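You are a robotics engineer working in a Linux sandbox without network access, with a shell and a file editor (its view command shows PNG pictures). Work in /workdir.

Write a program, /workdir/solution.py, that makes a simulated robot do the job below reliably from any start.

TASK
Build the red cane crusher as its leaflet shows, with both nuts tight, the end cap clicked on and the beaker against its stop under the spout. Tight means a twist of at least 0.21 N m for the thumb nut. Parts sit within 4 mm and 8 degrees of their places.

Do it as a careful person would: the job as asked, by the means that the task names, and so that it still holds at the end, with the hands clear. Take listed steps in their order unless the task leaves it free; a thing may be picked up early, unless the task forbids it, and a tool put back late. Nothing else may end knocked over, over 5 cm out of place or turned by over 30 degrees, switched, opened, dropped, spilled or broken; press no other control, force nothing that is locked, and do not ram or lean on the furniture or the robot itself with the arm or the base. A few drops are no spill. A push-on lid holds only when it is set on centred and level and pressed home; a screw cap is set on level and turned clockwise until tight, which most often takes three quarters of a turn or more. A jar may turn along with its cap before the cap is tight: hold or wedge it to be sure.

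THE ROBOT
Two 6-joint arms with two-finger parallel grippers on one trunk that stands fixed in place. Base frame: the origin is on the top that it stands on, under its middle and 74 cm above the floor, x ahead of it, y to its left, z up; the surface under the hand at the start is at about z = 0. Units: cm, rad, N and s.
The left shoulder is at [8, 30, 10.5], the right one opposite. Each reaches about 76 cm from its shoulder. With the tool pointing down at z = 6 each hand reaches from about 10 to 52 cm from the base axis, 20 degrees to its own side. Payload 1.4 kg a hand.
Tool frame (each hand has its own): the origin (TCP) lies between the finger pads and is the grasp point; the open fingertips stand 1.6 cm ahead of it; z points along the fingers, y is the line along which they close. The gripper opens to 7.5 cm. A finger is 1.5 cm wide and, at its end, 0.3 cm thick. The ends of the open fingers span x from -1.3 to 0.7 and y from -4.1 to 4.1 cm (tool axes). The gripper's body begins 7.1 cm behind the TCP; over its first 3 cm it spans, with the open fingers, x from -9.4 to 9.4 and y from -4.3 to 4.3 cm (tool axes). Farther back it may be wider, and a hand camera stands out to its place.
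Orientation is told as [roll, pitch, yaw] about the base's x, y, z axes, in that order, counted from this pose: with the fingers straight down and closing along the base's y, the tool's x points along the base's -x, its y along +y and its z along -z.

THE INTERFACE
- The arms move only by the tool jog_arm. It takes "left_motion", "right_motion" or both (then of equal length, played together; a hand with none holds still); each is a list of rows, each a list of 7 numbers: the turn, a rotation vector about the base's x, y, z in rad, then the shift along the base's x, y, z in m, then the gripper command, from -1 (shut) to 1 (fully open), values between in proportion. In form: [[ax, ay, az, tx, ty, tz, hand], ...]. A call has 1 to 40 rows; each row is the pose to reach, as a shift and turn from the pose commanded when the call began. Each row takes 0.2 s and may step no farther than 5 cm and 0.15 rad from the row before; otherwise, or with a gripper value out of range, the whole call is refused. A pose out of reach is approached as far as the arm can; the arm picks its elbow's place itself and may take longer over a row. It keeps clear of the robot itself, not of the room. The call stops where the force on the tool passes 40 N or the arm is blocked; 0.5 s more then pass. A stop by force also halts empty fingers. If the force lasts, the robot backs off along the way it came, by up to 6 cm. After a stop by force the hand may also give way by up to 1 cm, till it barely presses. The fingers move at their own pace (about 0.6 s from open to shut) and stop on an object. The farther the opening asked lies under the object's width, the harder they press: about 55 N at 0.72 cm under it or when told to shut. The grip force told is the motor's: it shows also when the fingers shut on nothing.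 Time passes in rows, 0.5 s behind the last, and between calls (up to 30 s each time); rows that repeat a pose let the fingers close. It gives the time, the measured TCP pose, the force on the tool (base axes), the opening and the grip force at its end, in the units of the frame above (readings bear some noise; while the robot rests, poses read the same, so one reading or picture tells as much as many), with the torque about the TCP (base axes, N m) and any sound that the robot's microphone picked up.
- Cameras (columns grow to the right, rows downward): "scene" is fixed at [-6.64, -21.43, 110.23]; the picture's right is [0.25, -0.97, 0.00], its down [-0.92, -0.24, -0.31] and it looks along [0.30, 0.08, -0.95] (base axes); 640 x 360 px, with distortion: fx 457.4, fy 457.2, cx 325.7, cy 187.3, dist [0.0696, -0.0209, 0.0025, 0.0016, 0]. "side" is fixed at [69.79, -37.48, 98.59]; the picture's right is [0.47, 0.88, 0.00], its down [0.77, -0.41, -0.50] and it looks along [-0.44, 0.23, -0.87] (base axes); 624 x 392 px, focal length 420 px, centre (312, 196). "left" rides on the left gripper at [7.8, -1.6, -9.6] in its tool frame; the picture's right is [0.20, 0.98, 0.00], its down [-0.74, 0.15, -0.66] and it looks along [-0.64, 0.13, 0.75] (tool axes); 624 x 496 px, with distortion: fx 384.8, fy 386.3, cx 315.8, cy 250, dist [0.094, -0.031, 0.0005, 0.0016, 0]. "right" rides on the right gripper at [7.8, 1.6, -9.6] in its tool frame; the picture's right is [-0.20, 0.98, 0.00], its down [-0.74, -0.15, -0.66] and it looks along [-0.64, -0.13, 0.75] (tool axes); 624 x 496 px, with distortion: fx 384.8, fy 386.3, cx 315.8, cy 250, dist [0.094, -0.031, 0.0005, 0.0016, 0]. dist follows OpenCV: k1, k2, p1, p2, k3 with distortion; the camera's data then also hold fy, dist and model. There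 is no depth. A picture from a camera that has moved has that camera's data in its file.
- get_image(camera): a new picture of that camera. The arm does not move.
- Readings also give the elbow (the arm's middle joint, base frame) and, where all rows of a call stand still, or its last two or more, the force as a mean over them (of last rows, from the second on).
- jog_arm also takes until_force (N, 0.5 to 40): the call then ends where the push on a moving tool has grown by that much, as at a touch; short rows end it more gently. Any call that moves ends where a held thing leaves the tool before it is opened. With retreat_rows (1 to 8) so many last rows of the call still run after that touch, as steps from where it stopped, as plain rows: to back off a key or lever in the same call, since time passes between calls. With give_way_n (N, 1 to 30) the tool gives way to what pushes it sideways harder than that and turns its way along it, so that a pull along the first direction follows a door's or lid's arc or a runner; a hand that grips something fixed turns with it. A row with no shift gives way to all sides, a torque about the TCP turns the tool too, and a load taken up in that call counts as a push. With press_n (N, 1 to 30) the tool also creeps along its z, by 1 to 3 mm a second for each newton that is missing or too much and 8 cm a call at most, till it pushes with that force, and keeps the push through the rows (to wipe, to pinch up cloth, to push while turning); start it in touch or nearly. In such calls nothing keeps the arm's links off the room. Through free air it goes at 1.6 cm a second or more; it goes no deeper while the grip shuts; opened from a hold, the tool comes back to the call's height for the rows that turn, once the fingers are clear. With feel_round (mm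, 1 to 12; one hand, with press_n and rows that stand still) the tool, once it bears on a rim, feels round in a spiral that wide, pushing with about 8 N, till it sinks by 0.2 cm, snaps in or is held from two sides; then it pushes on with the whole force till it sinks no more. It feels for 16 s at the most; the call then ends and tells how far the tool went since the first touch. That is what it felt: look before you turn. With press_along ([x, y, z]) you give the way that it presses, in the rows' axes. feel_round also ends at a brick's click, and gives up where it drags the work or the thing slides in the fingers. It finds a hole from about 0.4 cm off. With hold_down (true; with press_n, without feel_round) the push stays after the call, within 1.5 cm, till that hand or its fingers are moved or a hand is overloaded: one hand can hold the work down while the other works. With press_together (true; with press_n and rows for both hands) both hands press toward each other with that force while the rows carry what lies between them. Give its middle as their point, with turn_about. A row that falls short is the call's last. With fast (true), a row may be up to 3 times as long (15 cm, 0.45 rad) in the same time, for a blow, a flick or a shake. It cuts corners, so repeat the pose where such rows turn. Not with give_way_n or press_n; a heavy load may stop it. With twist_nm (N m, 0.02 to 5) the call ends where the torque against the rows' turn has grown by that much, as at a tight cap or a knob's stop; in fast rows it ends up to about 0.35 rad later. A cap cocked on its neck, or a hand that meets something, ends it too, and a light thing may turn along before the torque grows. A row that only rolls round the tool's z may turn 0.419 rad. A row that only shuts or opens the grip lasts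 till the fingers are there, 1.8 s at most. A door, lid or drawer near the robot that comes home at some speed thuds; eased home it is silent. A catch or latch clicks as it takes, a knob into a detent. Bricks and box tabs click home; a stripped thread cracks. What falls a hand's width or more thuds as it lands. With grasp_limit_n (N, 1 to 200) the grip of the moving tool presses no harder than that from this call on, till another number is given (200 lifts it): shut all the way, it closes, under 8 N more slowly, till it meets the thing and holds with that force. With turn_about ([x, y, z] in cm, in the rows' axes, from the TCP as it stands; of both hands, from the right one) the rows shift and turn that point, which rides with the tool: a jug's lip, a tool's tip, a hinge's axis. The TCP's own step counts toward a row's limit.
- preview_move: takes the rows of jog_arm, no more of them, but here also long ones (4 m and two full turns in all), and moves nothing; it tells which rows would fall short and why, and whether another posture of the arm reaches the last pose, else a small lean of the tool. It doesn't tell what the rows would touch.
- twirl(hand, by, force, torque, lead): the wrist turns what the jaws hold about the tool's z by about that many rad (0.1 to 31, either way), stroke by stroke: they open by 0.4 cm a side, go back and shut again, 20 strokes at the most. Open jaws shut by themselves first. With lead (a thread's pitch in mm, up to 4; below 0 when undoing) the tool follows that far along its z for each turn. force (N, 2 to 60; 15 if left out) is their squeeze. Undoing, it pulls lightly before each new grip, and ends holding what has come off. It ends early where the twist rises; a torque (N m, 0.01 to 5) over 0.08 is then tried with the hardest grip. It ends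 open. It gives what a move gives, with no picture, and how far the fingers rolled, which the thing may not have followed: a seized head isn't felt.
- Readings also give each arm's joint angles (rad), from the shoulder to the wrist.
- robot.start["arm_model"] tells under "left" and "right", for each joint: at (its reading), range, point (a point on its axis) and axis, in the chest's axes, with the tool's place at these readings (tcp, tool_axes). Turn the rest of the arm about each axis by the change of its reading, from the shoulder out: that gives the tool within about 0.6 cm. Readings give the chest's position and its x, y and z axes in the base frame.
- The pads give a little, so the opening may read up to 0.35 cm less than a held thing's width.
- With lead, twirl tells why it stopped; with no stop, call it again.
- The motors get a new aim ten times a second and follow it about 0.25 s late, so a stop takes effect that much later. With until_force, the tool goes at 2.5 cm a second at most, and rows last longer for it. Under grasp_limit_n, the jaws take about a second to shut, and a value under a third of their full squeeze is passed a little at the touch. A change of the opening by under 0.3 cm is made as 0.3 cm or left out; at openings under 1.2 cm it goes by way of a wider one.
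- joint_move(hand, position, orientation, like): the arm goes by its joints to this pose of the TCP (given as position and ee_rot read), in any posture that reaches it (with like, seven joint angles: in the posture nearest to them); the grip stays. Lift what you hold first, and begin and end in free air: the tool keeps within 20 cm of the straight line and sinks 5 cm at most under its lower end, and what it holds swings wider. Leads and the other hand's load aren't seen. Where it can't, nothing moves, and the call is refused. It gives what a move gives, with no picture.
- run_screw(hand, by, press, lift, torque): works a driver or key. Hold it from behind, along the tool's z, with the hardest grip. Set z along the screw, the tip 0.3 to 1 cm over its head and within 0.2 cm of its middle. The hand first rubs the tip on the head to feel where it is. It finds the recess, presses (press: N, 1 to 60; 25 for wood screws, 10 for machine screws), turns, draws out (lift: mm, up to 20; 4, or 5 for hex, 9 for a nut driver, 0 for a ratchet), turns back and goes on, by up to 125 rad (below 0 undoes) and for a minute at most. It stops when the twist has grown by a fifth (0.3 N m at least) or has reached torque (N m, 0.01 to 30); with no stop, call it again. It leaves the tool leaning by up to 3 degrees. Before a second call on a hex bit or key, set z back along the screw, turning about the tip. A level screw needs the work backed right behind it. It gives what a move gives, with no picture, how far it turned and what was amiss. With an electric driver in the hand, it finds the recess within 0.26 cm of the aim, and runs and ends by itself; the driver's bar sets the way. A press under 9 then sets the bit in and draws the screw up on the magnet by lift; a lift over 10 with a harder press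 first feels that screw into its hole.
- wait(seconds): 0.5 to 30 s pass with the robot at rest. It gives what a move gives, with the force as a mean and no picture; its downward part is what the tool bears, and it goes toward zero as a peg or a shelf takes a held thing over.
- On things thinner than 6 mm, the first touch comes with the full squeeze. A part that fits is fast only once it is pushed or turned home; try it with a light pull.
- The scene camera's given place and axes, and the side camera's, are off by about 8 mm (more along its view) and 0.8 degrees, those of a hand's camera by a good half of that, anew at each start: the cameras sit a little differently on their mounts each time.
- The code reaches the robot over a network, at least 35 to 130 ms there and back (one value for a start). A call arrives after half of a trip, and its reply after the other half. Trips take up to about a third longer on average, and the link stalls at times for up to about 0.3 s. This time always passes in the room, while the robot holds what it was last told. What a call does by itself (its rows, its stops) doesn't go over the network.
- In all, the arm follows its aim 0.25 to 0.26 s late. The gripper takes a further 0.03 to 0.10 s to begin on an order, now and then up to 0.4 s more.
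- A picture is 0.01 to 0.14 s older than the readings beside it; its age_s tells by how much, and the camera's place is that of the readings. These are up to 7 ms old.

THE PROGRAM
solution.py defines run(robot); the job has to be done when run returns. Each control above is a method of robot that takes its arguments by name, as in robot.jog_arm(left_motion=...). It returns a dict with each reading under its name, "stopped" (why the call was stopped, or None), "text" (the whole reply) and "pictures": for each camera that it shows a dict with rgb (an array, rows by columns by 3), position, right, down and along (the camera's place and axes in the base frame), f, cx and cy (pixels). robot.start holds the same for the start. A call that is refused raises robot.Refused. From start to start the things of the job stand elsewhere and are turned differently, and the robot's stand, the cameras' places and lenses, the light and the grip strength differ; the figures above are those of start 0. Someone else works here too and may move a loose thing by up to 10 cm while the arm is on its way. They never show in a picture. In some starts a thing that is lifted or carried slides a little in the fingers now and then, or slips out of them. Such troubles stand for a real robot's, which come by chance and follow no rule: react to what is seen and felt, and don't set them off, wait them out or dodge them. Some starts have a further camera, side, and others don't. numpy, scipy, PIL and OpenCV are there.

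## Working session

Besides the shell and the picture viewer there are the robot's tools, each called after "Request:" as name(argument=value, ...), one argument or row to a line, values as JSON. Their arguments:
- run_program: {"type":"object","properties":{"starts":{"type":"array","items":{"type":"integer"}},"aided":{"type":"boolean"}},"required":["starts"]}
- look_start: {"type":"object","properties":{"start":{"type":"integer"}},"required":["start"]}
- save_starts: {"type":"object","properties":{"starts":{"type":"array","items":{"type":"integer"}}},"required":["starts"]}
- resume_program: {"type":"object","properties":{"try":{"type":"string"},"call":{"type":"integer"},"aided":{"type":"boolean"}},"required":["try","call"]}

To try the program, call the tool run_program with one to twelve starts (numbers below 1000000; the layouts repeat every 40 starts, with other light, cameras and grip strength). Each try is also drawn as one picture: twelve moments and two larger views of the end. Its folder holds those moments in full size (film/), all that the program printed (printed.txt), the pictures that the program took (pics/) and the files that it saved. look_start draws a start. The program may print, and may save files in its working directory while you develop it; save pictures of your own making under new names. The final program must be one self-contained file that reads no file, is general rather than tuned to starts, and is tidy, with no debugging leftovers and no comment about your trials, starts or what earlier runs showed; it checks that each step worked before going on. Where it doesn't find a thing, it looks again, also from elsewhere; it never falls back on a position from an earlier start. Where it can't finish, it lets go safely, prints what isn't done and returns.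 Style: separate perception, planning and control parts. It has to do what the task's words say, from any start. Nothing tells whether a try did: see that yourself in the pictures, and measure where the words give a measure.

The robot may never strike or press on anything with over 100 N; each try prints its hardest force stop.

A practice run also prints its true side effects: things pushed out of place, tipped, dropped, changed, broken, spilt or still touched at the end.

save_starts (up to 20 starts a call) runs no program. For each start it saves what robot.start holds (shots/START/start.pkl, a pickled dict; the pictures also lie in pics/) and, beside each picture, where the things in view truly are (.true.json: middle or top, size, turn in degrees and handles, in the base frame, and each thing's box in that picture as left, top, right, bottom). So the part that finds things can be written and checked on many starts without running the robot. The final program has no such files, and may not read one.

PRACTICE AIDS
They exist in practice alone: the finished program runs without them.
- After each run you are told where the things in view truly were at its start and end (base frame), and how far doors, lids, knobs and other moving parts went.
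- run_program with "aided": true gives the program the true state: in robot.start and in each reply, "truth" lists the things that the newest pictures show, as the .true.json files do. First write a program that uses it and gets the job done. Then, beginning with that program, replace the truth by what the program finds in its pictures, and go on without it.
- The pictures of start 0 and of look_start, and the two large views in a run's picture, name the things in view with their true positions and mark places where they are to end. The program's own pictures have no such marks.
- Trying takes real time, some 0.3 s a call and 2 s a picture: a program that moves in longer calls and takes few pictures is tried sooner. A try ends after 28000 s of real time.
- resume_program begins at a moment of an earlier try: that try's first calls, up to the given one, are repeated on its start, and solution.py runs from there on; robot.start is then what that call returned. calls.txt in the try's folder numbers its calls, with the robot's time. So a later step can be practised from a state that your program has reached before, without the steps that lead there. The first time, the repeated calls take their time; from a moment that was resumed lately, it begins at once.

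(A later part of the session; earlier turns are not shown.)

```bash
cd /workdir && cat lg.sh; grep -n "TROUBLE\|^LEG 1[01]\|checkpoint.*s1[012]" runs/036_start46/log.txt | cut -c1-140
```

```text
#!/bin/bash
# lg.sh RUN FROM TO : log between the LEG lines of two seats, compact
awk -v a="LEG $2 " -v b="LEG $3 " 'index($0,a)==1{p=1} index($0,b)==1{p=0} p' /workdir/runs/$1/log.txt | grep -v -E "${4:-^XXX}" | sed -e 's/  */ /g;s/\[ /[/g;s/ \]/]/g' | cut -c1-${5:-170}
294:== checkpoint 399 s10 t=781 cpu=136
298:LEG 10 bush left [20.26 70.35  0.85] -150.0 (0, 0, 0.45) True None 9.17
308:LEG 10 bush left [18.91 50.07  2.28] 37.5 (0, 0, 1.4) False None 2.95
312:TROUBLE the left arm stopped on its way (stopped in row 2 (left hand): the force on the tool passed its limit at 52 N (the readings are 
320:LEG 10 bush left [18.56 50.13  2.04] 52.5 (0, 0, 1.4) False None 5.28
326:TROUBLE the fingers did not get the bush
345:LEG 10 bush left [17.79 48.09  2.27] 52.5 (0, 0, 1.4) False None 4.34
380:== checkpoint 492 s11 t=971 cpu=160
383:LEG 11 bush left [35.4  71.55  0.85] -150.0 (0, 0, 0.45) True None 9.85
390:TROUBLE the fingers did not get the bush
408:LEG 11 bush left [34.3  69.65  0.85] -150.0 (0, 0, 0.45) True None 9.97
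422:LEG 11 bush left [19.27 50.31  2.27] 45.0 (0, 0, 1.4) False None 3.59
428:TROUBLE the fingers did not get the bush
435:LEG 11 bush left [16.54 49.99  2.27] 52.5 (0, 0, 1.4) False None 4.36
439:TROUBLE the left arm stopped on its way (stopped in row 2 (left hand): the force on the tool passed its limit at 49 N (the readings are 
446:LEG 11 bush left [16.56 49.94  2.17] 60.0 (0, 0, 1.4) False None 6.18
452:TROUBLE the fingers did not get the bush
464:LEG 11 bush left [14.08 51.15  0.93] 37.5 (0, 0, 1.4) False None 5.19
497:== checkpoint 641 s12 t=1293 cpu=190
832:TROUBLE the beaker is not where it was
```

```bash
cd /workdir; ls; wc -l src/*.py; free -m
```

```text
__pycache__
bak
build
dev
fk.sh
keep.sh
lg.sh
mk.sh
mont.py
pics
runs
shots
solution.py
src
start0
tmp
tr.sh
   214 src/a_geom.py
   162 src/b_arm.py
   282 src/c_shape.py
   290 src/d_sight.py
   146 src/e_calib.py
   480 src/f_find.py
   143 src/g_track.py
   233 src/h_path.py
   378 src/h_plan.py
   141 src/i_drive.py
   136 src/j_hands.py
   169 src/j_scout.py
   378 src/k_work.py
   176 src/l_build.py
  3328 total
               total        used        free      shared  buff/cache   available
Mem:            3984         387        3475          13         371        3597
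Swap:              0           0           0
```

```bash
cd /workdir; cat lg.sh; sed -n 285,470p runs/036_start46/log.txt | cut -c1-190
```

```text
#!/bin/bash
# lg.sh RUN FROM TO : log between the LEG lines of two seats, compact
awk -v a="LEG $2 " -v b="LEG $3 " 'index($0,a)==1{p=1} index($0,b)==1{p=0} p' /workdir/runs/$1/log.txt | grep -v -E "${4:-^XXX}" | sed -e 's/  */ /g;s/\[ /[/g;s/ \]/]/g' | cut -c1-${5:-170}
peck 6.7 6.12 [-0.02 -0.09 -0.  ] [0.9, 0.0, 1.2] 2.21
slide 4.32 4.4 [-0.04 -0.08 -0.  ] [0.4, 0.2, 1.3]
slide 2.6 2.71 [-0.05 -0.06 -0.  ] [1.4, -0.9, 2.2]
slide 1.6 1.71 [-0.05 -0.02 -0.  ] [1.3, 0.2, 1.4]
peck 1.1 0.46 [ 0.03 -0.06 -0.  ] [0.3, -0.4, 1.7] 2.21
slide 0.2 0.44 [ 0.08 -0.1  -0.  ] [-1.0, 0.1, 3.6]
measure l 0.76/413 r 0.74/822 bias [ 0.18 -0.07 -0.06  0.02  0.03 -0.05] [-0.22 -0.14  0.03 -0.07 -0.02  0.13]
  v025
VERIFY bush 0.76 107.72 [-0.06  0.01  0.12] [0.22 0.11] 52.21
== checkpoint 399 s10 t=781 cpu=136
real 1196
plan bush 1.0 8.2
plan bush 1.6 7.9
LEG 10 bush left [20.26 70.35  0.85] -150.0 (0, 0, 0.45) True None 9.17
sighted bush [-0.   -0.09 -0.01] 0.73
sighted bush [-0.05  0.07  0.01] 0.73
at grasp [-0.02  0.11 -0.06]
closed bush -0.17 41.9
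hold 0.76 [ 0.16 -0.06 -0.09  0.   -0.   -0.05] 1
put [-0.02 -0.05  0.24]
inspect [20.   50.08  2.37] 3 3 bush 150.2 0.9
ok bush [18.91 50.07  2.28] 150 0.9 70
plan bush 0.9 2.0
LEG 10 bush left [18.91 50.07  2.28] 37.5 (0, 0, 1.4) False None 2.95
sighted bush [-0.18  0.03 -0.13] 0.66
sighted bush [-0.17  0.04 -0.12] 0.62
  ! 425 jog_arm [('stopped', 'stopped in row 2 (left hand): the force on the tool passed its limit at 52 N (the readings are from after the stop); the commanded pose is now the measured one'
TROUBLE the left arm stopped on its way (stopped in row 2 (left hand): the force on the tool passed its limit at 52 N (the readings are from after the stop); the commanded pose is now the me
miss left [-0.96  0.22 -0.04 -0.18 -0.32  0.42] [0.4, 1.0, -1.2]
miss left [ 0.09 -1.54  0.42 -0.12 -0.38  0.39] [0.2, 0.3, 0.1]
miss left [-0.83 -0.2  -1.32 -0.18 -0.44  0.3 ] [-1.0, -1.0, 1.8]
measure l 0.66/777 l 0.62/1141 bias [ 0.27 -0.28  0.14 -0.11 -0.08  0.05] [-0.11 -0.19 -0.06 -0.06 -0.02 -0.1 ]
  v026
plan bush 1.7 3.6
plan bush 1.6 8.1
LEG 10 bush left [18.56 50.13  2.04] 52.5 (0, 0, 1.4) False None 5.28
sighted bush [ 0.23 -0.05 -0.01] 0.65
sighted bush [ 0.08  0.13 -0.03] 0.61
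at grasp [ 0.09  0.41 -0.87]
closed bush -0.93 5.9
miss left [-1.3   0.3  -0.15 -0.2  -0.32  0.31] [-0.6, 0.2, -0.3]
TROUBLE the fingers did not get the bush
miss left [-0.96 -0.5  -0.81 -0.12 -0.44  0.31] [1.1, 0.0, 0.7]
miss left [-0.91 -0.65 -0.63 -0.16 -0.39  0.36] [0.6, -0.2, 0.6]
miss left [-1.08 -0.61 -0.81 -0.11 -0.47  0.35] [-0.9, -0.5, -0.5]
miss left [ 1.03  0.3   0.38 -0.22 -0.37  0.41] [-0.6, -0.6, 0.3]
measure l 0.69/1044 l 0.67/878 bias [-0.2  -0.05  0.05  0.06  0.06 -0.07] [-0.05  0.03 -0.16  0.06  0.02  0.02]
  v027
miss left [ 0.41 -0.81 -0.74 -0.2  -0.45  0.38] [0.5, 0.7, 1.6]
miss left [-0.37 -0.84 -0.51 -0.16 -0.4   0.4 ] [0.7, 0.0, 1.3]
miss left [-0.87  0.87 -0.87 -0.18 -0.54  0.37] [1.3, 1.7, 0.2]
inspect [18.87 50.21  2.37] 3 3 bush 44.14 0.56
miss left [-0.98  0.42 -0.94 -0.33 -0.34  0.32] [0.6, 0.4, 0.7]
miss left [-0.8   0.76 -0.78 -0.19 -0.37  0.38] [-0.3, -0.8, -1.2]
miss left [-0.86  0.92 -0.94 -0.2  -0.36  0.32] [-0.9, -0.2, -1.6]
miss left [-0.16  1.31 -0.52 -0.14 -0.32  0.36] [-1.8, -0.6, -1.7]
miss left [-1.12 -0.47 -0.63 -0.2  -0.41  0.27] [1.5, 2.3, 0.4]
inspect [18.09 47.97  2.29] 7 5 bush 264.3 0.97
ok bush [17.79 48.09  2.27] 264 0.97 71
plan bush 0.7 3.6
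LEG 10 bush left [17.79 48.09  2.27] 52.5 (0, 0, 1.4) False None 4.34
miss left [-0.64  1.2   0.03 -0.17 -0.36  0.38] [1.6, 1.4, 0.5]
sighted bush [ 0.11 -0.02 -0.1 ] 0.62
sighted bush [-0.09  0.05  0.05] 0.63
at grasp [-0.07 -0.73 -0.11]
closed bush -0.13 49.3
hold 0.61 [ 0.21  3.14 -0.29  0.19 -0.03  0.11] 1
miss left [-0.77  1.13 -0.02 -0.19 -0.44  0.32] [-1.4, -0.3, -1.9]
miss left [ 0.2   0.19 -1.25 -0.05 -0.4   0.31] [-0.7, 0.9, -0.2]
miss left [-0.04  0.21 -1.53 -0.1  -0.42  0.3 ] [0.3, -0.1, 1.1]
side view 0.84 124
hold 0.66 [ 0.1   0.9  -0.14  0.1  -0.02  0.12] 1
measure l 0.73/384 r 0.80/669 held l 0.65/90 held r 0.27/35 bias [ 0.19 -0.04 -0.12  0.   -0.01 -0.03] [-0.27  0.24  0.02  0.03  0.09  0.12]
  v028
off [ 0.02 -0.53  4.76] tilt [-0.83  0.28] yaw -133.73
to go [4.75 4.77 4.76 4.75]
peck 3.6 3.43 [ 1.06 -0.02  0.  ] [-1.2, 1.0, 9.0] 2.37
hold 0.75 [-0.1  -0.87  0.14 -0.15 -0.03 -0.15] 1
measure l 0.67/390 r 0.80/667 held l 0.72/93 held r 0.37/31 bias [ 0.19 -0.41 -0.22 -0.05 -0.01  0.  ] [-0.15  0.33  0.06  0.06  0.04  0.09]
  v029
off [-0.85 -0.71  4.12] tilt [ 5.56 -0.17] yaw -131.94
to go [4.16 4.06 4.07 4.17]
peck 3.6 2.81 [0.17 0.1  0.  ] [0.2, 0.0, 0.6] 2.37
hold 0.79 [ 0.03 -0.09 -0.04  0.01 -0.01 -0.05] 1
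measure l 0.68/419 r 0.80/648 held l 0.73/91 held r 0.16/31 bias [ 0.19 -0.47 -0.19 -0.05 -0.05  0.05] [-0.15  0.23  0.01  0.03  0.04  0.09]
  v030
off [-0.01 -0.03  2.9 ] tilt [ 1.28 -0.25] yaw -130.78
to go [2.9  2.88 2.89 2.91]
slide 1.6 1.46 [0.2  0.26 0.  ] [-0.9, -1.0, 2.7]
peck 1.1 0.74 [0.31 0.07 0.  ] [-8.2, 2.2, 10.3] 2.24
slide 0.2 0.7 [0.31 0.03 0.  ] [-7.9, 4.4, 15.3]
miss left [ 0.4  -0.36 -1.26 -0.08 -0.3   0.42] [0.5, 0.0, -0.9]
measure l 0.71/296 r 0.79/680 bias [ 0.27 -0.4   0.1   0.01 -0.14 -0.04] [-0.07  0.48  0.1   0.06  0.03  0.13]
  v031
VERIFY bush 0.67 62.56 [-0.06 -0.03  0.14] [0.2 0. ] -129.61
== checkpoint 492 s11 t=971 cpu=160
real 1417
plan bush 1.1 8.7
LEG 11 bush left [35.4  71.55  0.85] -150.0 (0, 0, 0.45) True None 9.85
miss left [-0.78 -0.5  -1.22 -0.23 -0.41  0.27] [-2.4, -2.4, -1.7]
sighted bush [ 0.02  0.   -0.05] 0.73
sighted bush [-0.06  0.09 -0.01] 0.68
at grasp [-0.22 -0.4   0.28]
closed bush -1.07 0.0
miss left [-0.17 -0.62 -1.29 -0.19 -0.38  0.51] [0.1, -0.1, -1.3]
TROUBLE the fingers did not get the bush
miss left [-0.02 -1.31  0.24 -0.23 -0.43  0.47] [0.4, 0.7, 0.2]
miss left [ 0.79  0.98 -0.38 -0.2  -0.37  0.36] [0.9, 0.8, -0.6]
measure l 0.66/869 l 0.67/1158 bias [ 0.22  0.03  0.19  0.02 -0.06 -0.05] [-0.35 -0.12  0.23 -0.09  0.07 -0.19]
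  v032
miss left [-0.76 -0.42 -1.13 -0.26 -0.53  0.23] [-0.2, 0.9, 1.1]
miss left [-0.38 -0.82 -1.13 -0.2  -0.35  0.46] [0.6, -0.3, -0.9]
miss left [ 0.86 -0.98 -0.68 -0.1  -0.42  0.29] [0.3, 1.2, 0.5]
miss left [-0.92  0.49 -1.02 -0.21 -0.34  0.43] [-1.6, -2.0, 0.5]
inspect [35.35 71.64  1.2 ] 3 3 bush 111.8 0.77
miss left [ 1.47 -0.65  0.01 -0.13 -0.33  0.33] [2.0, 3.6, 1.0]
miss left [ 1.3  -0.04  0.35 -0.08 -0.37  0.36] [1.4, -3.8, -2.0]
miss left [ 1.23 -0.43  0.59 -0.21 -0.28  0.33] [0.8, 2.3, 2.1]
miss left [-0.57 -0.86 -0.97 -0.19 -0.38  0.33] [0.9, 1.3, 1.2]
miss left [-0.81  0.93 -0.31 -0.2  -0.39  0.41] [-0.4, -0.2, -0.2]
miss left [ 0.33 -0.4  -0.9  -0.25 -0.42  0.28] [-2.7, -2.0, -0.7]
ok bush [34.3  69.65  0.85] 301 1.01 180
plan bush 1.2 8.8
LEG 11 bush left [34.3  69.65  0.85] -150.0 (0, 0, 0.45) True None 9.97
miss left [-1.03  0.32 -1.27 -0.28 -0.48  0.33] [-2.6, -4.7, -1.1]
sighted bush [ 0.12 -0.14 -0.04] 0.75
sighted bush [ 0.07 -0.04  0.01] 0.64
at grasp [-0.17 -0.37  0.08]
closed bush -0.08 52.3
hold 0.7 [-0.03 -0.61  0.02 -0.1  -0.02 -0.02] 1
miss left [-0.72  0.03 -1.13 -0.1  -0.34  0.41] [1.7, 3.2, 0.7]
miss left [ 1.5  -0.49  0.53 -0.19 -0.37  0.39] [0.2, 0.7, 0.5]
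put [0.23 0.21 0.16]
  ! 537 jog_arm [('stopped', 'stopped in row 1 (left hand): the force on the tool passed its limit at 48 N (the readings are from after the stop); the commanded pose is now the measured one'
inspect [20.   50.08  2.37] 3 3 bush 134.53 0.93
ok bush [19.27 50.31  2.27] 135 0.93 71
plan bush 0.8 2.8
LEG 11 bush left [19.27 50.31  2.27] 45.0 (0, 0, 1.4) False None 3.59
sighted bush [-0.16 -0.09 -0.1 ] 0.67
sighted bush [-0.14  0.09 -0.1 ] 0.66
at grasp [ 1.3   1.64 -1.76]
closed bush 1.34 45.7
closed bush 1.88 55.2
TROUBLE the fingers did not get the bush
measure l 0.69/814 l 0.74/739 bias [ 0.15 -0.15 -0.    0.03  0.   -0.05] [-0.09 -0.31 -0.01 -0.08 -0.01 -0.1 ]
  v033
inspect [18.96 50.32  2.37] 3 3 bush 89.18 0.71
inspect [16.48 50.06  2.08] 5 5 bush 239.97 0.93
ok bush [16.54 49.99  2.27] 240 0.93 71
plan bush 1.3 3.1
LEG 11 bush left [16.54 49.99  2.27] 52.5 (0, 0, 1.4) False None 4.36
sighted bush [-0.07 -0.09 -0.07] 0.64
sighted bush [ 0.09  0.04 -0.04] 0.61
  ! 580 jog_arm [('stopped', 'stopped in row 2 (left hand): the force on the tool passed its limit at 49 N (the readings are from after the stop); the commanded pose is now the measured one'
TROUBLE the left arm stopped on its way (stopped in row 2 (left hand): the force on the tool passed its limit at 49 N (the readings are from after the stop); the commanded pose is now the me
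miss left [-0.6   0.2  -0.05 -0.17 -0.29  0.34] [0.1, -0.1, -1.7]
miss left [-0.98 -0.18 -0.09 -0.13 -0.35  0.29] [-0.1, 0.5, -0.5]
miss left [ 0.63 -0.57  0.44 -0.17 -0.34  0.33] [0.2, 0.1, 1.0]
measure l 0.69/978 l 0.69/740 bias [ 0.14 -0.15  0.08 -0.04 -0.06 -0.02] [-0.49 -0.11  0.02  0.04  0.23  0.08]
  v034
plan bush 2.0 4.1
LEG 11 bush left [16.56 49.94  2.17] 60.0 (0, 0, 1.4) False None 6.18
sighted bush [-0.18  0.08 -0.01] 0.63
sighted bush [ 0.2  -0.12  0.03] 0.58
at grasp [ 1.05 -1.56 -1.36]
closed bush -1.03 0.0
miss left [-1.3   0.03  0.06 -0.11 -0.35  0.32] [-1.8, -1.7, -1.0]
TROUBLE the fingers did not get the bush
miss left [-0.21 -1.25  0.22 -0.18 -0.31  0.28] [2.0, 2.9, 0.7]
measure l 0.64/637 l 0.66/903 bias [-0.08  0.03  0.11  0.03 -0.08 -0.13] [ 0.17 -0.09  0.07 -0.01 -0.07 -0.04]
  v035
miss left [-0.56 -0.55 -0.25 -0.07 -0.37  0.34] [1.6, 0.5, 1.1]
miss left [ 0.92 -0.69 -0.46 -0.13 -0.33  0.32] [0.0, -0.2, -1.0]
miss left [-0.78  0.74 -0.2  -0.21 -0.39  0.3 ] [1.6, 1.6, 1.4]
inspect [16.58 49.89  2.37] 3 3 bush 44.49 0.57
miss left [-0.89  0.07 -0.28 -0.15 -0.38  0.26] [0.9, 1.1, 1.1]
inspect [14.44 51.27  1.25] 6 5 bush 260.2 0.99
ok bush [14.08 51.15  0.93] 260 0.99 6
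plan bush 1.8 3.4
LEG 11 bush left [14.08 51.15  0.93] 37.5 (0, 0, 1.4) False None 5.19
sighted bush [ 0.31 -0.05  0.01] 0.73
sighted bush [0.04 0.04 0.04] 0.74
at grasp [-0.11 -0.41  0.19]
closed bush -0.29 55.8
hold 0.72 [ 0.32  0.17 -0.25  0.   -0.01  0.05] 1
miss left [-0.46  0.52 -0.64 -0.17 -0.3   0.36] [-0.3, 0.5, -1.5]
```

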